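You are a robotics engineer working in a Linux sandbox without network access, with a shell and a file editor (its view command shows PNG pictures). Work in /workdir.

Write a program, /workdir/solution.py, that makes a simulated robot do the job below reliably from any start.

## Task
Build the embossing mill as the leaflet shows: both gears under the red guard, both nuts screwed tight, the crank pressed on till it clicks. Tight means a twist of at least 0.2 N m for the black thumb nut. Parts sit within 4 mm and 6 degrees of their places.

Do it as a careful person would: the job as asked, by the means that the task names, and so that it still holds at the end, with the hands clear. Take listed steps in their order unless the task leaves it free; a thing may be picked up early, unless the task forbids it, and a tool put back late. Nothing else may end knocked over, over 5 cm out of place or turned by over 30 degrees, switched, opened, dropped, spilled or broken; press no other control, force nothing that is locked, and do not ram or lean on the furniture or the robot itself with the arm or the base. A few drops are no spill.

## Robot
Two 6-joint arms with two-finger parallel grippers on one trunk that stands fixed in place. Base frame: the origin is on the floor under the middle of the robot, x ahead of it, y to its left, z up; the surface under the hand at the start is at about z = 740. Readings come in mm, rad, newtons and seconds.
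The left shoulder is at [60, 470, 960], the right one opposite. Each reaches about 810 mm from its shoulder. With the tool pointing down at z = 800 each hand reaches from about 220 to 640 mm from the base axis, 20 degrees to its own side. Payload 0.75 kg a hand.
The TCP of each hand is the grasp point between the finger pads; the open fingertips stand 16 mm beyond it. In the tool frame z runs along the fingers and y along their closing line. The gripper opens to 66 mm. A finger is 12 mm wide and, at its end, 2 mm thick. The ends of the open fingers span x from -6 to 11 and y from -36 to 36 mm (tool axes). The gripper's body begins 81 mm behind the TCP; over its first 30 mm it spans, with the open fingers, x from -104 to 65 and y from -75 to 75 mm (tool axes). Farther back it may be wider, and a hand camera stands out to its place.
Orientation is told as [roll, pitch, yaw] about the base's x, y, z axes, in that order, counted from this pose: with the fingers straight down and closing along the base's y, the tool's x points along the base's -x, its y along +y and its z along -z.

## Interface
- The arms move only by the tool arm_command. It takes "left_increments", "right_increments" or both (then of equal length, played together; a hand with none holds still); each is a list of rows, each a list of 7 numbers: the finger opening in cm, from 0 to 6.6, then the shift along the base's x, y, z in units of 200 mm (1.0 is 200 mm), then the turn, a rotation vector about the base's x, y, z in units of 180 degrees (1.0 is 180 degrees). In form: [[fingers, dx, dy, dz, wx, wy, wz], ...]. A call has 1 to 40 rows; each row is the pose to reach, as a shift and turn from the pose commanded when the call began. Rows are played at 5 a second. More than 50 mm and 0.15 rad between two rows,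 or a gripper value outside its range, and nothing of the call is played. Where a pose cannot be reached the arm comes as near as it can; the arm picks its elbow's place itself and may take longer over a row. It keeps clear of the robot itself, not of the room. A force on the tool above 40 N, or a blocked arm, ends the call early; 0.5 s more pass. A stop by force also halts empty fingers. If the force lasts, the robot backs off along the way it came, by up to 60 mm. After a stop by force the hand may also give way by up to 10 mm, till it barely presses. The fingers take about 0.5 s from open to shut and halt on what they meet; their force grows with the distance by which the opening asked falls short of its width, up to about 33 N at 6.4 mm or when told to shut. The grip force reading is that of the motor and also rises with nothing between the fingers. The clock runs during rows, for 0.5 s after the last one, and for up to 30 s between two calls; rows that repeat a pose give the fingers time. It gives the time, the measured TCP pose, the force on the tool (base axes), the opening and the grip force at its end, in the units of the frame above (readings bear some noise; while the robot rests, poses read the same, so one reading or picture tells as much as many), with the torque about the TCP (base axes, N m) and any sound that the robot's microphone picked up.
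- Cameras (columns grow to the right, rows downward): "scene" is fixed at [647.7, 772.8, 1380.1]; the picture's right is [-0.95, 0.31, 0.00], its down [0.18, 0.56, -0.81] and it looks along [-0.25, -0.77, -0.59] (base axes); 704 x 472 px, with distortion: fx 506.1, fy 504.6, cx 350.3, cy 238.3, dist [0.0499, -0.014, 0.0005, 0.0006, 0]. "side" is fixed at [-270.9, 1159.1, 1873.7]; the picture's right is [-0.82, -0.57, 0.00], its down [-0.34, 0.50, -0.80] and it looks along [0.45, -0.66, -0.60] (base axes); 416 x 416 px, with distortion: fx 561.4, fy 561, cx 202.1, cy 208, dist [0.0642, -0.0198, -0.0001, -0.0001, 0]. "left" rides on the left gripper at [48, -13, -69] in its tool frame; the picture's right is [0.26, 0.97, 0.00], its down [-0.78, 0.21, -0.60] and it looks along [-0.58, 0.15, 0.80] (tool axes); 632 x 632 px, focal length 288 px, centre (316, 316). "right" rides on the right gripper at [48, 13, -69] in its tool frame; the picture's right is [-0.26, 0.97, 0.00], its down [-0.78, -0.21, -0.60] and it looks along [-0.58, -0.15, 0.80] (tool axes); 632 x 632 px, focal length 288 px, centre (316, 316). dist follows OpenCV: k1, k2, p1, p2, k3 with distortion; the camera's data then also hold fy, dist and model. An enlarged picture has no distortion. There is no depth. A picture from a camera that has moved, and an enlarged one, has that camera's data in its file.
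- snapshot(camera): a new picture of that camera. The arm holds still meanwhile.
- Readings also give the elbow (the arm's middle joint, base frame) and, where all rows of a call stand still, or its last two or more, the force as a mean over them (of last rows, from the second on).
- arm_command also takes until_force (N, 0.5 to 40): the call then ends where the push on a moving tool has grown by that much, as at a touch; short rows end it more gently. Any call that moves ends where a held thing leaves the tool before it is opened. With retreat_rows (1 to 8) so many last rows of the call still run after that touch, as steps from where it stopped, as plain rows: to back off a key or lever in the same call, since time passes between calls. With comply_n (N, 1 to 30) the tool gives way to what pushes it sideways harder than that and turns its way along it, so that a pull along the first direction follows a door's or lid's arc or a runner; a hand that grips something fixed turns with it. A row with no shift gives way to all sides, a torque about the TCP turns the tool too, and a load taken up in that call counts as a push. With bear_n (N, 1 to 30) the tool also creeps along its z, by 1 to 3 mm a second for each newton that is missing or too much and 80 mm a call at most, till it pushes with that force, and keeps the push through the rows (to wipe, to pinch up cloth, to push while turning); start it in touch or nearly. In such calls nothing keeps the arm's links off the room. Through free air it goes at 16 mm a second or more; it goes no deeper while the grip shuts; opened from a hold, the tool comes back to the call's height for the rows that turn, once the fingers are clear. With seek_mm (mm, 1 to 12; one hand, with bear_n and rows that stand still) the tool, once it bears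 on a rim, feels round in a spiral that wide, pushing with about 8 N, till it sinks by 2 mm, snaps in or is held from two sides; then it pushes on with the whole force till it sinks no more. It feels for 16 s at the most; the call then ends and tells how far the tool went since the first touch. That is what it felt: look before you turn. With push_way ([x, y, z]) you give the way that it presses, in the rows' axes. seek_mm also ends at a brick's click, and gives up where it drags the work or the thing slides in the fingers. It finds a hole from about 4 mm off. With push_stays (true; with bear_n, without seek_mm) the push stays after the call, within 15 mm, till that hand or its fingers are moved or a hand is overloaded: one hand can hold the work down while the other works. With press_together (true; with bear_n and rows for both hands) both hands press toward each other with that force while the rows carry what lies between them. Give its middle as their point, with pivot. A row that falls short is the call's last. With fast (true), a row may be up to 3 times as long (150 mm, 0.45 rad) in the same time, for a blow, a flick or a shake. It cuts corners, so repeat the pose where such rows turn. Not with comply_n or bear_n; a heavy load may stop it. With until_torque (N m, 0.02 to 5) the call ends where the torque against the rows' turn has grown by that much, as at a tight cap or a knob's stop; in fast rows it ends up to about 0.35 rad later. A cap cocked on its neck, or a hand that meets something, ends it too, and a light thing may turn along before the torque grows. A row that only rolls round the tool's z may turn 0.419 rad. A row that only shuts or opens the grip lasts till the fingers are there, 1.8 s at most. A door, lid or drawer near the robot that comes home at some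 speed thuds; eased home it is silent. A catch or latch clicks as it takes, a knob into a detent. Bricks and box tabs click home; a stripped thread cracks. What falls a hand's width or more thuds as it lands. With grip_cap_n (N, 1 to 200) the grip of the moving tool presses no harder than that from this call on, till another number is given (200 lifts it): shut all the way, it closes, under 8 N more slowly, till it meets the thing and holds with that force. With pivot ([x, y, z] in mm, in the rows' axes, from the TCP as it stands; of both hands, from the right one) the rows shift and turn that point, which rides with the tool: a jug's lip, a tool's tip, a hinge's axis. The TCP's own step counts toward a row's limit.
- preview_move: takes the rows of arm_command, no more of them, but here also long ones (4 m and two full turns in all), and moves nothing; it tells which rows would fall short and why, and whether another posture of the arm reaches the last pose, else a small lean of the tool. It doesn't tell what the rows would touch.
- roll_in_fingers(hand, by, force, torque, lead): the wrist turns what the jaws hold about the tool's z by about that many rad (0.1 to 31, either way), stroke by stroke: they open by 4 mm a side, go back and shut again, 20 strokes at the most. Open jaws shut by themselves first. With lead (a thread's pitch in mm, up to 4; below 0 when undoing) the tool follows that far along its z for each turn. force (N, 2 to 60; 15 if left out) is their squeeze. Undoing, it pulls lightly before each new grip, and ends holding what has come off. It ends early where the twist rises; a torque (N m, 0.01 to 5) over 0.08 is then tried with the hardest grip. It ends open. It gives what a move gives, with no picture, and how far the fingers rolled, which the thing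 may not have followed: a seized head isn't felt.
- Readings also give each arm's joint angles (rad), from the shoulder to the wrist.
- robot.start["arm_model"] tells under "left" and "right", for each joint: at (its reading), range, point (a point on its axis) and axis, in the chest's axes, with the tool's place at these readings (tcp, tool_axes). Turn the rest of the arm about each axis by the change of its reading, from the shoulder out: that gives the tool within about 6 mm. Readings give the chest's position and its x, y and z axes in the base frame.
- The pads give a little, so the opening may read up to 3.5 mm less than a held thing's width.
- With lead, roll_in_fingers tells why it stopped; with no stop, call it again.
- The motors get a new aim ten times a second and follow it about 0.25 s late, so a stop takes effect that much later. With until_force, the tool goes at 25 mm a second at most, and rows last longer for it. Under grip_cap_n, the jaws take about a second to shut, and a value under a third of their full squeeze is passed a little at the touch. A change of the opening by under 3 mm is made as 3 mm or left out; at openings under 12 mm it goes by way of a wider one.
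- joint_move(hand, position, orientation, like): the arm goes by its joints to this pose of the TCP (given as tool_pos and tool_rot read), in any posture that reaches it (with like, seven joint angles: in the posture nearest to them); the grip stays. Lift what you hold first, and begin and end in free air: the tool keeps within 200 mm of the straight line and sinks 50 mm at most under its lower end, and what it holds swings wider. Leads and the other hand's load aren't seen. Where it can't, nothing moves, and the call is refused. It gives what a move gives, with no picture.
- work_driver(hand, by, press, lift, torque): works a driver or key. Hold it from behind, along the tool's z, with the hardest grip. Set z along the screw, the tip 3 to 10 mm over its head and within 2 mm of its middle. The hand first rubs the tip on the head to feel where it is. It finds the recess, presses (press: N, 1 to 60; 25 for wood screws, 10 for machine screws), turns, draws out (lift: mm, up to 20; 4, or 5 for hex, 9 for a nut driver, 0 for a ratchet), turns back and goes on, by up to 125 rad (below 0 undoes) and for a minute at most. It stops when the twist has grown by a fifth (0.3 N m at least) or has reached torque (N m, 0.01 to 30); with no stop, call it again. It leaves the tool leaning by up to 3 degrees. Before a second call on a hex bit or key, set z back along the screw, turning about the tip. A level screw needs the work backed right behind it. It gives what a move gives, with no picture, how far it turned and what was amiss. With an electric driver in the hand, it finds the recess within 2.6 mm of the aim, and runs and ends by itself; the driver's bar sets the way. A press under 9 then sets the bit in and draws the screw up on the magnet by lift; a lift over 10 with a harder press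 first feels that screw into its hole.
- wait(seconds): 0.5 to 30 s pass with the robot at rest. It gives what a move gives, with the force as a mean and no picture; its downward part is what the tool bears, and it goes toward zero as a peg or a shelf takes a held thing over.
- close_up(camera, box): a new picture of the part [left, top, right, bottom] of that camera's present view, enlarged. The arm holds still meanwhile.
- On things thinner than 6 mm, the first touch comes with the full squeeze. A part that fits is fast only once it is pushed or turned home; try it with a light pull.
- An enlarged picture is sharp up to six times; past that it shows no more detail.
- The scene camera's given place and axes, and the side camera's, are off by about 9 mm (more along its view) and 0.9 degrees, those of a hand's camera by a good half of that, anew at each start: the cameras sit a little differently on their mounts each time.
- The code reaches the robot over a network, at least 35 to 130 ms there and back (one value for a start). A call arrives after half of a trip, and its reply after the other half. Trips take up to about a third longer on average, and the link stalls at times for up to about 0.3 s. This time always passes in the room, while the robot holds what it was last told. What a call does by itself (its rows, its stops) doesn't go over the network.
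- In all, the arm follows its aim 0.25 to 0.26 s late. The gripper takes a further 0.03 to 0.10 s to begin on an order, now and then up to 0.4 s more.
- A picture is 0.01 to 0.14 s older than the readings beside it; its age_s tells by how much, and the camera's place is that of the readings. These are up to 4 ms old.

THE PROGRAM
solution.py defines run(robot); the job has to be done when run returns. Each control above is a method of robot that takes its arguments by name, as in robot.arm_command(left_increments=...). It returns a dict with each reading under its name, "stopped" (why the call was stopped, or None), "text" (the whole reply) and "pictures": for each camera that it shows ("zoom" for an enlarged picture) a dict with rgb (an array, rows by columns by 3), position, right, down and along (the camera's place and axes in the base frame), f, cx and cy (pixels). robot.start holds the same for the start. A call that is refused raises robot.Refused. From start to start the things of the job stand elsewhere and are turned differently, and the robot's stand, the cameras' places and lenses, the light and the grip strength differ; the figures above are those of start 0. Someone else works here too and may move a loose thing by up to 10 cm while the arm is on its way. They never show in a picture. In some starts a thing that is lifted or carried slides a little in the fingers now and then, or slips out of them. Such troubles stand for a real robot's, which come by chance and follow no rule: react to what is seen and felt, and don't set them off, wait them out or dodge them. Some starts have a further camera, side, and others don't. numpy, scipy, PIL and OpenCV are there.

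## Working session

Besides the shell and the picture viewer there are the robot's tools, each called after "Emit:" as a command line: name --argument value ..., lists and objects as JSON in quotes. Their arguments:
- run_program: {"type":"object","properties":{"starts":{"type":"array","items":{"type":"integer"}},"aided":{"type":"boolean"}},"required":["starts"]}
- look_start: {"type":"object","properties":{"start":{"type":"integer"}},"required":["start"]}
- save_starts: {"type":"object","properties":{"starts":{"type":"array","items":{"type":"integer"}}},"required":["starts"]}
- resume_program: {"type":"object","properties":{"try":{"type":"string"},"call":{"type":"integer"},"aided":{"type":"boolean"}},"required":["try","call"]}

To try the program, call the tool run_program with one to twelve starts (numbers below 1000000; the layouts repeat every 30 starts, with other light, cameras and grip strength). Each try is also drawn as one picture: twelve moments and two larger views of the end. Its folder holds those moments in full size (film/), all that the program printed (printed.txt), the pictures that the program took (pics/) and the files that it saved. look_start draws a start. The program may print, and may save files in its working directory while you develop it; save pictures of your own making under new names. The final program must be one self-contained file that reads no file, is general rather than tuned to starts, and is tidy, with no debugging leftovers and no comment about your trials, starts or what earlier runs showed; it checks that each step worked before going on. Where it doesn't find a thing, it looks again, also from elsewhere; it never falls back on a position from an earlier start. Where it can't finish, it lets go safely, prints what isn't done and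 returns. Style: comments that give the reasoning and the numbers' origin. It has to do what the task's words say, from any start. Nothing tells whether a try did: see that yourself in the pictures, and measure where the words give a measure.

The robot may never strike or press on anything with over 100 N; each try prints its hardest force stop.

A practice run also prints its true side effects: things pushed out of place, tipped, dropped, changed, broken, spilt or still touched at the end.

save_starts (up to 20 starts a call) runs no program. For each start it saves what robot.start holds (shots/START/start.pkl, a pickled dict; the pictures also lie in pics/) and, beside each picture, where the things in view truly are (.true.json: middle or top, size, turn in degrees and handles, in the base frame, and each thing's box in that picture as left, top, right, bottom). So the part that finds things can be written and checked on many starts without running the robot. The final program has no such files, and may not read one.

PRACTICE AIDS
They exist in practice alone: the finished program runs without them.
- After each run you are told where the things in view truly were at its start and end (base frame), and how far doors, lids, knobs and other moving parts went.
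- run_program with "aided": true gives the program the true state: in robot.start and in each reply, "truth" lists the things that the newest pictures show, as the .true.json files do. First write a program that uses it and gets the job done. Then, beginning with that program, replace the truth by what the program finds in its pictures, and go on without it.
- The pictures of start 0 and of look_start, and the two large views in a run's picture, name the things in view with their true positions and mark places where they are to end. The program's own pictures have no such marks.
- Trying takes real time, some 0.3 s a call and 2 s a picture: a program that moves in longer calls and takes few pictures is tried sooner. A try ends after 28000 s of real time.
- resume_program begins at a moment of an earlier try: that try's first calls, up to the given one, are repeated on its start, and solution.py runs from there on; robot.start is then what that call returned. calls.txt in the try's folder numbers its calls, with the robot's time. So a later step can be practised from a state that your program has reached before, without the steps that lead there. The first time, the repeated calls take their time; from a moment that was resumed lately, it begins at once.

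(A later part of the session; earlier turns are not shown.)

```bash
cd /workdir; f(){ awk -v a=$2 -v b=$3 '$1>=a && $1<=b' runs/036_start$1/log.txt | grep -vE "^[0-9]+ +(travel|base|settle|SURVEY|local|room|corner|HOVER|LEANED|gap)" | sed -E 's/ +/ /g; s/\[ /[/g' | cut -c1-125; }; f 192 304 320;  f 192 342 355; echo; grep -E "PLAN|SETBACK|shoved" runs/036_start184/log.txt | sed -E 's/ +/ /g; s/\[ /[/g' | awk '$1>340' | cut -c1-110; echo; f 203 350 387
```

```text
304 side [-1.0 0.0 0.0] 0.42 inf 
306 held 0.74 0 [-0.0 0.1 0.0] [-0.1 -0.1 -0.0] 57.2 #97
308 held 0.74 0 [-0.0 -0.1 0.0] [0.1 -0.0 0.0] 57.2 #99
308 HOOK [5.8 -1.6 0.0] over entry -0.34 left 11.56 [-13.0 -9.8 -0.3] [6.8 -7.2 -1.1] 
308 low [-6.1 -1.9 -3.8] 
310 held 0.75 0 [-0.4 0.2 -0.0] [-0.2 -0.4 -0.1] 57.2 #101
310 HOOK [-0.3 -0.4 0.0] over entry 0.55 left 12.45 [-13.9 -9.6 -0.3] [-12.6 10.6 -3.1] 
310 low [-0.1 -0.8 -3.0] 
312 held 0.73 10 [-24.1 -0.1 3.6] [-0.0 -21.4 -0.2] 57.2 #103
312 TIPPED [-0.5 -24.1 0.0] over entry -9.46 left 2.44 [-25.3 -0.9 -0.4] [-4.7 2.6 -3.6] 
314 held 0.73 0 [-0.2 -0.5 0.1] [0.0 -0.0 -0.0] 57.2 #105
316 held 0.73 0 [-0.0 0.2 0.0] [-0.2 -0.0 -0.1] 57.2 #107
318 held 0.74 0 [0.0 0.0 0.0] [-0.0 0.0 -0.0] 57.2 #109
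318 HOOK [3.6 -2.9 0.0] over entry -0.42 left 11.48 [-13.0 -9.7 -0.1] [-2.0 3.7 -3.7] 
318 low [-3.9 -3.3 -3.9] 
320 held 0.72 0 [-0.1 0.0 0.1] [-0.0 -0.0 0.0] 57.2 #111
320 HOOK [-1.8 3.2 0.0] over entry -1.21 left 10.69 [-13.0 -9.9 0.1] [-3.4 2.6 -3.4] 
320 low [1.6 2.8 -4.7] 
342 held 0.73 0 [-0.0 0.0 0.0] [-0.0 -0.0 -0.0] 57.2 #133
344 held 0.74 0 [-0.0 -0.1 0.0] [0.0 -0.0 0.0] 57.2 #135
344 HOOK [3.5 -3.0 0.0] over entry -0.19 left 11.71 [-13.1 -9.6 -0.2] [1.4 -1.4 -2.7] 
344 low [-3.8 -3.4 -3.6] 
346 held 0.74 0 [-0.0 0.1 0.1] [-0.1 0.0 -0.0] 57.2 #137
346 HOOK [-0.8 2.0 0.0] over entry -0.98 left 10.92 [-13.2 -10.0 -0.2] [-3.6 4.8 -4.9] 
346 low [0.5 1.6 -4.5] 
348 held 0.7 0 [-0.0 0.2 0.0] [-0.1 -0.0 -0.0] 57.2 #139
348 TIPPED [-0.4 1.3 0.0] over entry -6.48 left 5.42 [-4.1 -1.3 -0.2] [6.4 -11.9 -2.2] 
350 held 0.64 0 [0.0 -0.5 0.0] [0.3 0.0 0.1] 57.2 #141
350 STOOD [-1.0 3.3 0.0] over entry -11.04 left 0.86 [0.4 -0.4 0.3] [5.2 -4.1 -3.0] 
354 see table 0.5 107 [-0.5 0.4 -4.9] [0.6 -3.0 0.1] [379.4 27.9 739.9] #144
354 SITS [-0.4 -0.5 -2.4] 3.06 
354 CHECKPOINT table 567.6 cpu 144 MB 231 
354 PLAN table 4.4 left SHOVE [772.0 279.5 750.0] [0.0 138.0 0.0] 
354 NARROW 0.32 [3.597039222717285, 20.0] 

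341 PLAN table 2.05 left SHOVE [290.6 200.9 768.3] [-72.0 90.0 0.0] 
349 shoved [-9.4 11.7 0.0] [-7.0 8.4 6.6] [-1.0 -2.0 11.2] 8.9 
351 shoved [-31.2 39.0 0.0] [-34.1 41.8 -0.4] [-4.6 4.6 3.1] None 
356 SETBACK it is not where it was @fill>bring>shove>find_again
378 PLAN table 2.32 left False [291.7 351.1 758.5] [356.3 299.1 751.1] 
385 SETBACK it slipped out of the fingers @fill>bring>pick>see_held
394 PLAN table 2.32 left False [288.7 353.2 759.6] [356.3 299.1 751.1] 
409 PLAN table 2.06 left SHOVE [331.1 311.0 759.9] [-78.0 48.0 0.0] 
417 shoved [-12.8 7.9 0.0] [-9.2 7.2 2.9] [5.9 -3.2 6.2] 2.35 
419 shoved [-42.6 26.2 0.0] [-39.6 26.1 2.8] [3.4 -0.4 4.5] 1.84 
421 shoved [-78.0 48.0 0.0] [-73.8 47.9 3.1] [5.3 -1.7 8.3] 2.26 
424 PLAN table 2.34 left False [254.6 358.6 759.5] [316.3 359.1 751.1] 
439 PLAN table 2.06 left SHOVE [290.0 371.1 759.6] [-42.0 -12.0 0.0] 
447 shoved [-14.4 -4.1 0.0] [-11.0 -4.3 1.6] [6.9 -1.4 7.3] 1.74 
449 shoved [-42.0 -12.0 0.0] [-38.2 -12.4 1.7] [3.9 1.6 8.3] 1.8 
452 PLAN table 2.34 left False [247.9 360.5 759.4] [316.3 359.1 751.1] 
467 PLAN table 2.06 left SHOVE [289.6 371.6 759.7] [-42.0 -12.0 0.0] 
475 shoved [-14.4 -4.1 0.0] [-12.9 -4.4 2.1] [5.0 -1.3 7.1] 2.51 
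477 shoved [-42.0 -12.0 0.0] [-38.7 -13.5 2.3] [1.2 2.8 7.9] 2.2 
480 PLAN table 2.34 left False [247.6 358.8 759.3] [316.3 359.1 751.1] 
495 PLAN table 2.06 left SHOVE [291.3 371.3 759.8] [-42.0 -12.0 0.0] 
503 shoved [-14.4 -4.1 0.0] [-9.3 -4.7 2.3] [2.6 2.2 8.3] 1.46 
505 shoved [-42.0 -12.0 0.0] [-37.4 -12.8 2.3] [4.1 -0.8 8.4] 1.29 
508 PLAN table 2.34 left False [249.2 359.8 759.3] [316.3 359.1 751.1] 
523 PLAN table 2.06 left SHOVE [289.6 371.0 759.7] [-42.0 -12.0 0.0] 
531 shoved [-14.4 -4.1 0.0] [-10.8 -4.2 2.1] [6.9 -0.7 8.7] 3.23 
533 shoved [-42.0 -12.0 0.0] [-38.7 -12.5 2.1] [3.6 -0.7 8.2] 2.02 
536 PLAN table 2.34 left False [247.3 359.2 758.9] [316.3 359.1 751.1] 
551 PLAN table 2.06 left SHOVE [291.7 370.5 759.6] [-42.0 -12.0 0.0] 
559 shoved [-14.4 -4.1 0.0] [-10.0 -4.8 2.3] [6.0 -1.3 8.4] 2.3 
561 shoved [-42.0 -12.0 0.0] [-39.9 -12.4 2.2] [3.2 0.7 5.1] 2.07 

351 flip guard 0.82 211 0.8 179 0.81 
351 see guard 0.82 211 [-0.2 0.1 0.3] [-0.1 -0.0 -0.1] [371.0 470.5 767.2] #90
351 shoved [-42.0 -6.0 0.0] [-44.1 -7.0 0.8] [-1.5 2.4 3.2] 0.45 
354 flip guard 0.9 218 0.87 204 0.89 
354 see guard 0.9 218 [1.6 1.3 -0.9] [0.2 -0.5 -0.1] [372.6 471.8 766.3] #91
354 PLAN guard 7.26 left False [421.5 464.5 766.3] [510.0 0.0 740.0] 
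356 flip guard 0.81 149 0.62 172 0.69 
356 see guard 0.81 149 [-1.2 -0.8 -2.1] [-0.0 -0.1 -0.1] [371.4 471.1 764.3] #92
357 flip white 0.59 204 0.56 170 0.72 
357 see white 0.59 204 [-2.0 -0.2 -0.7] [-0.5 0.3 0.1] [337.2 450.6 750.1] #93
358 see nut 0.63 176 [-0.0 3.6 -2.2] [-0.2 -1.4 -1.4] [433.2 404.9 750.2] #94
360 flip guard 0.79 177 0.77 180 0.96 
360 see guard 0.79 177 [0.6 -0.6 0.1] [-1.3 -0.3 0.1] [371.9 470.5 764.4] #95
364 held 0.72 10 [0.8 -1.3 -1.7] [1.0 0.5 -0.2] 18.1 #96
364 flip guard 0.72 111 0.74 155 1.46 
364 SETBACK it is the other way up @fill>bring>pick>see_held
367 held 0.72 0 [-0.0 0.2 -0.0] [-0.2 -0.0 -0.2] 18.1 #97
367 flip guard 0.72 156 0.72 144 0.92 
372 flip guard 0.62 169 0.77 150 1.38 
372 see guard 0.77 150 [-99.1 16.9 -1.9] [-27.3 -177.6 1.2] [370.9 473.3 764.2] #98
372 PLAN guard 7.54 left False [419.8 465.7 764.2] [510.0 0.0 740.0] 
374 flip guard 0.79 150 0.63 170 0.72 
374 see guard 0.79 150 [0.2 0.1 0.0] [-0.0 -0.0 -0.0] [371.1 473.3 764.2] #99
375 flip white 0.62 203 0.58 193 0.82 
375 see white 0.62 203 [-0.2 0.2 -0.4] [0.3 0.2 -0.2] [337.1 450.8 749.7] #100
376 see nut 0.62 176 [0.2 0.1 -0.1] [-0.1 0.0 -0.4] [433.4 405.0 750.1] #101
378 flip guard 0.77 118 0.74 125 0.98 
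378 see guard 0.77 118 [0.2 -0.5 0.2] [-0.3 -0.3 0.0] [371.2 472.8 764.4] #102
383 held 0.74 10 [-0.2 -1.3 -2.0] [1.1 0.2 0.0] 18.1 #103
383 flip guard 0.74 147 0.76 157 1.13 
383 NARROW 10.0 [1.2398788694184395, 20.0] 
383 SETBACK there is no clear way @fill>bring>put_down>travel>route
384 NARROW 10.0 [1.748877066647501, 20.0] 
384 SETBACK there is no clear way @take_stock>free_hand>set_aside>put_down>travel>route
385 NARROW 10.0 [1.7480726678324663, 20.0] 
386 NARROW 10.0 [1.7480726678324663, 20.0] 
387 NARROW 10.0 [1.7570086055802312, 20.0] 
387 END 659.9 cpu 183 
```

```bash
cd /workdir; wc -l src/*.py; ls runs | tail -25; df -h /workdir | tail -1; cat src/m_fitting.py
```

```text
   109 src/a_geometry.py
   156 src/b_shapes.py
   103 src/c_models.py
   168 src/d_vision.py
   251 src/e_arm.py
   131 src/f_calibration.py
   191 src/g_kinds.py
   145 src/h_room.py
   188 src/i_planning.py
   114 src/j_seeing.py
    84 src/j_topview.py
    94 src/k_dragging.py
    92 src/k_shoving.py
   157 src/k_survey.py
   364 src/l_hands.py
   189 src/m_fitting.py
   133 src/n_fastening.py
   373 src/o_job.py
  3042 total
034_start154
034_start156
034_start161
034_start162
034_start169
035_start180
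035_start182
035_start183
035_start184
035_start188
035_start190
035_start191
035_start192
035_start200
035_start205
036_start180
036_start183
036_start184
036_start190
036_start191
036_start192
036_start193
036_start194
036_start203
036_start205
/dev/vda        252G  6.4G   75G   8% /
# ----------------------------------------------------------------------------------------
# Fitting a held part. One picture shows both the part and the mill, so their relative pose is
# known to about 0.2 mm. The arm itself lands within 1 to 2 mm; what is left of that is taken
# up by the parts' chamfers or by feeling round.
# ----------------------------------------------------------------------------------------

class Fitting:
    """Heights count from the seat, against the way in which the part goes in."""

    def __init__(self, hands, arm, seat, goal):
        self.hands, self.arm, self.seat, self.goal = hands, arm, seat, goal
        self.thing = arm.held
        self.part, self.height = shifted(goal, seat.outset), seat.rise + 25
        hands.travel(arm, hands.base.T @ self.part @ inv(arm.hold))
        self.outset = arm.q
        hands.see_held(arm)
        hands.check_base(arm)
        self.mill = hands.base.T        # as this hand's readings have it just here
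        last = self.tool(shifted(goal, seat.way * seat.early))
        note('room', strain(arm, last[None])[0], hand_clearance(last, arm.gap, hands.others(self.thing)))
        if strain(arm, last[None])[0] == np.inf or hand_clearance(last, arm.gap, hands.others(self.thing)) < -4:
            raise Setback('it sits too badly in the fingers')

    def tool(self, part):
        return self.mill @ part @ inv(self.arm.hold)

    def move(self, parts):
        """Takes the part through these poses in the mill."""
        return self.arm.follow(self.arm.solve(np.array([self.tool(part) for part in parts])))

    def go(self, *heights):
        return self.move([shifted(self.goal, self.seat.way * h) for h in heights])

    def measure(self, tag=''):
        """Sees where the part is in the mill. Gives its height."""
        hands, arm, seat, B = self.hands, self.arm, self.seat, self.hands.base.T
        shape = self.thing.shape
        front = shape.corners[shape.corners @ seat.way < shape.low @ seat.way + 20]
        entry = apply(B @ shifted(self.goal, seat.way * seat.rise), front)
        view = close_view(arm, np.vstack([entry, apply(arm.tool() @ arm.hold, shape.corners)]), 18)
        if not hands.see_held(arm, view):
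            raise Setback('it does not show in the fingers')
        lever = carry(B[:3, 3] - entry.mean(0))
        fit = refine(hands.base.shape, B, lever @ spread(1.2, 0.25) @ lever.T, view.camera(), view,
                     hands.in_the_way(view, hands.base))
        note('local', fit.score, fit.count, apply(fit.T @ inv(B), entry.mean(0)) - entry.mean(0), show=(view, hands.base.shape, inv(view.camera()) @ fit.T))
        if fit.score < 0.42:
            hands.check_base(arm)
        self.mill = fit.T if fit.score > 0.42 else hands.base.T
        self.part = inv(self.mill) @ arm.tool() @ arm.hold
        off = change(self.goal, self.part)
        self.height = off[:3] @ seat.way
        self.aside = off[:3] - self.height * seat.way
        note('  ' + tag, self.aside, 'over entry', self.height - seat.rise, 'left', self.height, off[3:] / DEG, arm.force)
        return self.height

    def feel(self):
        """Bears lightly on the rim and feels round for the opening."""
        arm = self.arm
        rows = [[arm.opening / 10, 0, 0, 0, 0, 0, 0]] * 2
        arm.read(arm.robot.arm_command(**{arm.name + '_increments': rows}, bear_n=4, seek_mm=2,
                                       push_way=list(-self.mill[:3, :3] @ self.seat.way)))
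        arm.rest()

    def hover(self):
        """Steps anew, from just outside the rim, till the part is lined up."""
        rim = self.seat.rise
        for tries in range(8):
            first = np.clip(self.height + 1.5, rim + 5, rim + 15)
            self.go(first, *np.linspace(first, rim + 3.5, 4))
            aimed = self.arm.solve(self.tool(shifted(self.goal, self.seat.way * (rim + 3.5))))
            if self.measure('HOVER') > rim + 0.5:
                self.arm.retrim(aimed)
                if abs(self.aside).max() < self.seat.play * (1 + tries / 6):
                    return

    def enter(self, depth):
        """Gets the part `depth` past the rim at which it first can touch."""
        rim = self.seat.rise
        for tries in range(6):
            self.hover()
            self.go(*np.arange(self.height - 1.5, rim - depth - 3, -1.5), rim - depth - 3)
            if self.measure('DOWN') < rim - depth:
                return
            if tries % 2 and self.seat.kind.name != 'nut':      # feeling round would cock a nut on its thread
                self.feel()
                if self.measure('FELT') < rim - depth:
                    return
        raise Setback('it does not go in')

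    def lower_corner(self, side):
        """Where the foot's low corner is, and how far beyond its seat to that side, outward, and over the rim."""
        seat = self.seat
        at = apply(self.part @ inv(self.goal), seat.corner(side))
        return apply(self.mill, at), np.array([side, seat.outward, UP]) @ (at - seat.corner(side) - UP * seat.rise)

    def poise(self, side, offset):
        """Leans the part, with its low corner 5 mm over the socket and 4 mm within its walls."""
        def leaned(height):
            return shifted(self.seat.leaning(side, 1, 4, height) @ self.goal, offset)

        for tries in range(5):
            start, way = self.part, change(self.part, leaned(10))
            self.move([nudge(start, way * t + np.r_[UP * 12 * t * (1 - t), 0, 0, 0]) for t in np.arange(1, 7) / 6]
                      + [leaned(7), leaned(5)])
            aimed = self.arm.solve(self.tool(leaned(5)))
            self.measure('LEANED')
            self.arm.retrim(aimed)
            miss = apply((self.part - leaned(5)) @ inv(self.goal), self.seat.corner(side))
            note('     corner', offset, miss, (self.arm.q - aimed) * 1000)
            if abs(miss[:2]).max() < 1.6 + 0.2 * tries:
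                break
        self.move([leaned(height) for height in (3, 1, -1, -3, -4)])

    def hook(self, side):
        """Draws the dipped corner to both walls, aiming 3 mm beyond. False if it is not in the socket."""
        R, drawn = self.mill[:3, :3], False
        for _ in range(5):
            self.measure('HOOK')
            point, (along, out, over) = self.lower_corner(side)
            note('     low', np.array([along, out, over]))
            if over > -1.2 and max(along, out) > -0.5:
                return False
            if over > -1.2:
                self.arm.sway(point, [UP * (-3.5 - over)])
            elif drawn and min(along, out) > -1.5:
                break
            else:
                self.arm.sway(point, [R @ self.seat.outward * (3 - out), R @ side * (2.5 - along)])
                drawn = True
        return drawn

    def tip_in(self):
        """The sockets have sharp rims and only 0.3 mm of play. So the part is leaned till one
        corner of its foot hangs 3 mm lower than the next, that corner is dipped in and drawn into
        the socket's own, and the part is stood up as it sinks. This forgives 3 mm each way."""
        arm, seat, others = self.arm, self.seat, self.hands.others(self.thing)

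        def cost(side):
            T = self.tool(seat.leaning(side) @ self.goal)
            return strain(arm, T[None])[0] + crowding(hand_clearance(T, arm.gap, others))

        def stand_up(*steps):
            self.move([shifted(seat.leaning(side, *step) @ self.goal, offset * swing) for step in steps])

        side = min(seat.sides, key=cost)
        note('side', side, cost(side), cost(-side))
        # Pictures tell least well how far the part has swung between the fingers, so later
        # tries aim to one side and the other.
        swing = unit(np.cross((self.goal @ inv(arm.hold))[:3, 1], UP))
        for offset in (0, 0, 0, 2.5, -2.5):
            self.poise(side, offset * swing)
            if self.hook(side):
                stand_up((0.85, -3, -5.5), (0.72, -3, -6), (0.6, -3, -6.5), (0.45, -2, -7.5), (0.3, -1, -8))
                if self.measure('TIPPED') < seat.rise - 3 and norm(self.aside) < 3.5:
                    stand_up((0.2, 0, -9), (0.1, 0, -11), (0, 0, -12), (0, 0, -13.5))
                    self.measure('STOOD')
                    return
        raise Setback('it does not go in')

    def lower(self, height):
        """Slides it on, a little farther than `height`, since the arm is soft."""
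        for tries in range(3):
            if tries == 2 and self.height > height + 4:
                self.feel()
                self.measure('FELT')
            if self.height > height + 1.5:
                self.go(*np.linspace(self.height, height - 2, int((self.height - height) / 6) + 3)[1:])
                self.measure('LOWERED')
        if self.height > height + 6:
            raise Setback('it sticks on its way in')

    def insert(self):
        name = self.seat.kind.name
        if name == 'nut':
            return self.enter(1.5)      # as far as the stud's tapered end lets it go without turning
        if self.seat.foot:
            self.tip_in()
        else:
            self.enter(4.5)             # resting on a chamfer, it can be nearly 4 mm down
        if name in ('steel', 'brass'):
            self.lower(22)              # the drum is lined up anew before it sinks between the bearings
        return self.lower(self.seat.early)

    def back_out(self):
        """Straight out, as far as the arm can follow, and then to where the fitting began."""
        arm, mm = self.arm, max(self.seat.rise + 12 - self.height, 0)
        out = arm.line(shifted(arm.tool(), self.mill[:3, :3] @ self.seat.way * mm), 8.0)
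        arm.follow(np.vstack([out[~np.isnan(out).any(1)], self.outset]))
```

```bash
cd /workdir; cat src/e_arm.py
```

```text
# ----------------------------------------------------------------------------------------
# One arm: its linkage, what its readings get wrong, and its moves.
# ----------------------------------------------------------------------------------------

REAL_JOINTS = [0, 1, 3, 4, 5, 6]            # the third of the seven readings is a fixed joint
UPPER_ARM = np.array([59.5, 0, 300.0])      # link lengths as in robot.start["arm_model"]
FOREARM, HAND_LENGTH = 300.0, 199.8
DOWN = np.diag([-1.0, 1.0, -1.0])           # the tool's axes at roll, pitch and yaw 0


class Linkage:
    def __init__(self, name, start):
        model = start['arm_model'][name]
        self.sign = -1 if name == 'left' else 1
        self.shoulder = np.add(start['chest position'], model['point'][1]).round()
        self.low, self.high = np.array(model['range'])[REAL_JOINTS].T

    def frames(self, q):
        """The tool's pose, with each joint's axis and a point on it."""
        s = self.sign
        R1 = rot_z(s * q[0])
        R2 = R1 @ rot_y(q[1])
        R3 = R2 @ rot_y(q[2])
        R4 = R3 @ rot_z(s * q[3])
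        R6 = R4 @ rot_y(q[4]) @ rot_z(s * q[5])
        elbow = self.shoulder + R2 @ UPPER_ARM
        wrist = elbow + FOREARM * R3[:, 2]
        axes = np.array([s * UP, R1[:, 1], R1[:, 1], s * R3[:, 2], R4[:, 1], s * R6[:, 2]])
        points = np.array([self.shoulder, self.shoulder, elbow, wrist, wrist, wrist])
        return pose(wrist + HAND_LENGTH * R6[:, 2], R6), axes, points

    def forward(self, q):
        return self.frames(q)[0]

    def inverse(self, T):
        """Joint angles (elbow up) for one pose or a stack of them; nan where it is too far."""
        R, w = T[..., :3, :3], T[..., :3, 3] - HAND_LENGTH * T[..., :3, 2] - self.shoulder
        upper, offset = norm(UPPER_ARM), np.arctan2(UPPER_ARM[0], UPPER_ARM[2])
        cosine = ((w * w).sum(-1) - upper ** 2 - FOREARM ** 2) / (2 * upper * FOREARM)
        bend = np.arccos(np.where(abs(cosine) <= 1, cosine, np.nan))
        heading = np.arctan2(w[..., 1], w[..., 0])
        lift = (np.arctan2(np.hypot(w[..., 0], w[..., 1]), w[..., 2]) - offset
                - np.arctan2(FOREARM * np.sin(bend), upper + FOREARM * np.cos(bend)))
        pitch = lift + bend + offset
        c, s = np.cos(heading), np.sin(heading)
        forearm = np.stack([np.stack([c * np.cos(pitch), s * np.cos(pitch), -np.sin(pitch)], -1),
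                            np.stack([-s, c, 0 * c], -1),
                            np.stack([c * np.sin(pitch), s * np.sin(pitch), np.cos(pitch)], -1)], -2)
        M = forearm @ R
        return np.stack([self.sign * heading, lift, bend + offset, self.sign * np.arctan2(M[..., 1, 2], M[..., 0, 2]),
                         np.arccos(M[..., 2, 2].clip(-1, 1)), self.sign * np.arctan2(M[..., 2, 1], -M[..., 2, 0])], -1)


# The joints' springiness (N m per rad), from how far the tool gives under known pushes.
STIFFNESS = np.array([170.0, 300.0, 500.0, 100.0, 300.0, 30.0])
# What the readings get wrong, as standard deviations over many pictures of a standing thing:
# six joint zeros (rad), the shoulder's place (mm) and its lean about x and y (rad).
READING_ERRORS = np.array([0.015, 0.007, 0.007, 0.065, 0.04, 0.035, 8, 8, 2, 0.006, 0.006])
ENCODER_NOISE = 0.0006          # rad: 4096 counts a turn, read to three decimals
ROW_MM, ROW_RAD = 46.0, 0.14    # just under the limits between two rows


def camera_pose(data):
    return pose(data['position'], Rotation.from_matrix(np.c_[data['right'], data['down'], data['along']]).as_matrix())


class Setback(Exception):
    """A step did not work out; the job looks again and plans anew."""


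class Arm(Linkage):
    def __init__(self, robot, name):
        super().__init__(name, robot.start)
        self.robot, self.name = robot, name
        self.errors = np.zeros(11)
        self.held = self.hold = None    # the thing in the fingers, and its pose in the tool's frame
        self.resistance = np.zeros(3)   # N, a force on the tool that the next move has to overcome
        self.hold_score = 0.0           # how well that pose fitted the last picture of it
        self.opening, self.squeeze = FULL_GAP, 200      # what is asked of the fingers
        self.trim = np.zeros(6)         # what the model of the joints' lag has missed of late
        self.clicks = 0                 # how often a catch was heard while this arm moved
        self.stalls = 0                 # how often it was stopped while it pulled the base
        self.read(robot.start)
        self.aim = self.q - self.lag(self.q, 0)
        self.adrift = False             # since a stop, the command is only known to some millimetres
        self.pictures = 0
        self.mount = self.told_mount = inv(self.forward(self.q)) @ camera_pose(robot.start['pictures'][name])

    def read(self, reply):
        self.q = np.array(reply[self.name + '_joint angles'])[REAL_JOINTS]
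        self.gap = reply[self.name + '_finger_gap']
        self.force = np.array(reply[self.name + '_wrist_force'])
        self.twist = reply[self.name + '_wrist_torque'][2]
        self.clicks += any('heard' in line and ('snap' in line or 'click' in line) for line in reply['text'].splitlines())
        return reply

    def read_picture(self, data):
        """A picture comes without joint readings, but its camera's told place gives them away.
        Where the robot reckons that camera to sit on the hand is averaged over all pictures."""
        told = camera_pose(data)
        self.pictures += 1
        self.told_mount = nudge(self.told_mount, change(self.told_mount, inv(self.forward(self.q)) @ told) / self.pictures)
        q = self.inverse(told @ inv(self.told_mount))
        if not np.isnan(q).any():       # as it can be with the arm stretched
            self.q = self.q + wrap(q - self.q)

    # --- where the hand truly is ---

    def footing(self, errors):
        R = rot_x(errors[9]) @ rot_y(errors[10])
        return pose(self.shoulder + errors[6:9] - R @ self.shoulder, R)

    def tool(self, q=None, errors=None):
        """The tool's true pose at these joint readings."""
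        errors = self.errors if errors is None else errors
        return self.footing(errors) @ self.forward((self.q if q is None else q) + errors[:6])

    def solve(self, T):
        """The joint readings at which the tool truly has this pose (or these poses)."""
        q = self.inverse(inv(self.footing(self.errors)) @ T) - self.errors[:6]
        q[..., 5] = wrap(q[..., 5])
        return q

    # --- moving ---

    def lag(self, q, way):
        """Reading minus command for joints at rest after moving `way` (-1 to 1 for each).

        The numbers are fitted to free moves: a sag with the weight on each joint, and a band
        of friction that the joint has to be pulled across whenever it turns round.
        """
        T, axes, points = self.frames(q)
        elbow, wrist = points[2], points[3]
        masses = ((0.8, 0.35 * self.shoulder + 0.65 * elbow, 1), (0.73, 0.475 * elbow + 0.525 * wrist, 2),
                  (0.715, apply(T, (-7, 0, -117)), 5))
        own = sum(np.cross(at - points, -9.81e-3 * kg * UP) * (np.arange(6) <= last)[:, None] for kg, at, last in masses)
        own = (own * axes).sum(1)
        load = self.resistance - UP * (self.held.kind.weight if self.held else 0.0)
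        held = (np.cross(T[:3, 3] - points, load / 1000) * axes).sum(1)
        sag = np.array([0, 2.75 + 3.3 * own[1], 6, 13 * own[3], 0, 0]) / 1000 + held / STIFFNESS
        band = np.array([2.7, 10.0 + 1.8 * (own[1] + held[1]), 6.5, 2.5, 4.2, 3.0]) / 1000
        return sag - band * way + self.trim

    def play(self, aims, **options):
        """Sends joint commands as rows. Gives the reason of a stop, or None."""
        for first in range(0, len(aims), 40):
            start = self.forward(self.aim)
            steps = [change(start, self.forward(aim)) for aim in aims[first:first + 40]]
            rows = [[self.opening / 10, *(d[:3] / 200), *(d[3:] / np.pi)] for d in steps]
            reply = self.read(self.robot.arm_command(**{self.name + '_increments': rows}, **options))
            self.aim = aims[first:first + 40][-1]
            if reply['stopped']:
                self.aim, self.adrift = self.q.copy(), True
                return reply['stopped']
        return None

    def row_size(self, a, b):
        """How many rows it takes at the least from one joint command to the next."""
        d = change(self.forward(a), self.forward(b))
        return max(norm(d[:3]) / ROW_MM, norm(d[3:]) / ROW_RAD, abs(b - a).max() / 0.2)

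    def follow(self, path, hold=2, fast=False, ease=1, **options):
        """Goes through these joint readings, a row for each (`ease` rows for the first), leading
        each joint by its lag."""
        if np.isnan(path).any():
            raise Setback('out of reach')
        aims, at, way = [], self.q, np.zeros(6)
        for q in path:
            moves = abs(q - at) > 0.001
            way, at = np.where(moves, np.sign(q - at), way), np.where(moves, q, at)
            aim = (q - self.lag(q, way)).clip(self.low + 0.02, self.high - 0.02)
            before = aims[-1] if aims else self.aim
            size = sum(self.row_size(before + (aim - before) * t, before + (aim - before) * (t + 0.5)) for t in (0, 0.5))
            n = int(size / (3 if fast else 1) * 1.05) + (1 if aims else ease)
            aims += [before + (aim - before) * (k + 1) / n for k in range(n)]
        # A joint left at the edge of its band would creep on, so the command ends in the middle.
        aims += [aims[-1]] * hold + [(path[-1] - self.lag(path[-1], 0)).clip(self.low + 0.02, self.high - 0.02)]
        return self.play(aims, fast=fast, **options)

    def retrim(self, q):
        """After a move through free air to `q`. A third of the miss is bias, the rest is chance."""
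        if not self.adrift:
            self.trim = (self.trim + (self.q - q) / 3).clip(-0.02, 0.02)

    def swing(self, goals, fast=False):
        """Goes by the joints through these readings, easing in and out."""
        stops = [self.q] + list(goals)
        knots = np.r_[0, np.cumsum([sum(self.row_size(a + (b - a) * t, a + (b - a) * (t + 0.25)) for t in np.arange(4) / 4)
                                    for a, b in zip(stops, stops[1:])])]
        n = int(knots[-1] / (2.2 if fast else 0.8)) + 2
        t = np.arange(1, n + 1) / n
        along = knots[-1] * (t - 0.04 * np.sin(2 * np.pi * t))
        return self.follow(np.array([np.interp(along, knots, column) for column in np.transpose(stops)]).T, fast=fast)

    def line(self, T, step_mm=15.0, start=None):
        """Joint readings along the straight line to pose T."""
        start = self.tool() if start is None else start
        d = change(start, T)
        n = int(max(norm(d[:3]) / step_mm, norm(d[3:]) / 0.1)) + 1
        path = self.solve(np.array([nudge(start, d * (k + 1) / n) for k in range(n)]))
        path[:, 5] = self.q[5] + np.cumsum(wrap(np.diff(np.r_[self.q[5], path[:, 5]])))
        return path

    def settle(self, T, mm, tries=2):
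        """Goes straight to T, and steps again till the readings are that near. Gives the miss."""
        for _ in range(tries):
            path = self.line(T)
            stopped = self.follow(path)
            miss = change(self.tool(), T)
            if norm(miss[:3]) < 8:
                self.retrim(path[-1])
            note('settle', miss[:3], miss[3:] / DEG, (self.q - self.solve(T)) * 1000, stopped or '')
            if stopped or (norm(miss[:3]) < mm and norm(miss[3:]) < 0.01 * mm):
                break
        return miss

    def sway(self, point, shifts):
        """Moves a point that rides with the tool by these few millimetres, one after the other.

        A shoulder that turns round misses by up to 5 mm in height. So it may only go on down, the
        elbow rests, and the waist and the wrist do the rest: the tool turns by a degree or two.
        """
        _, axes, points = self.frames(self.q + self.errors[:6])
        path = [self.q]
        for shift in shifts:
            effect = np.vstack([np.cross(axes, point - points).T, 40 * axes.T]) * (1, 1, 0, 1, 1, 1)
            step = np.linalg.pinv(effect)[:, :3] @ shift
            if step[1] < 0:
                effect[2] = effect[:, 1] = 0
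                step = np.linalg.pinv(effect)[:, :3] @ shift
            path += list(np.linspace(path[-1], path[-1] + step, int(norm(shift) / 2) + 2)[1:])
        return self.follow(path[1:])

    def grip(self, opening, newtons=200):
        """Opens or shuts the fingers; 200 N stands for their full squeeze."""
        options = {} if newtons == self.squeeze else {'grip_cap_n': newtons}
        self.opening, self.squeeze = opening, newtons
        if self.play([self.aim] * 2, **options):        # a stop halts the fingers, too
            self.rest()
            self.play([self.aim] * 2)

    def rest(self):
        """Sets the command anew to where the arm is: stops and feeling moves leave it unknown."""
        self.jump(self.q - self.lag(self.q, 0))

    def jump(self, aim):
        """Lets the robot go by its own path to a joint command."""
        self.aim, self.adrift, T = aim, False, self.forward(aim)
        angles = Rotation.from_matrix(T[:3, :3] @ DOWN).as_euler('xyz')
        self.read(self.robot.joint_move(hand=self.name, position=list(T[:3, 3]), orientation=list(angles),
                                        like=list(np.insert(self.aim, 2, 0))))
```

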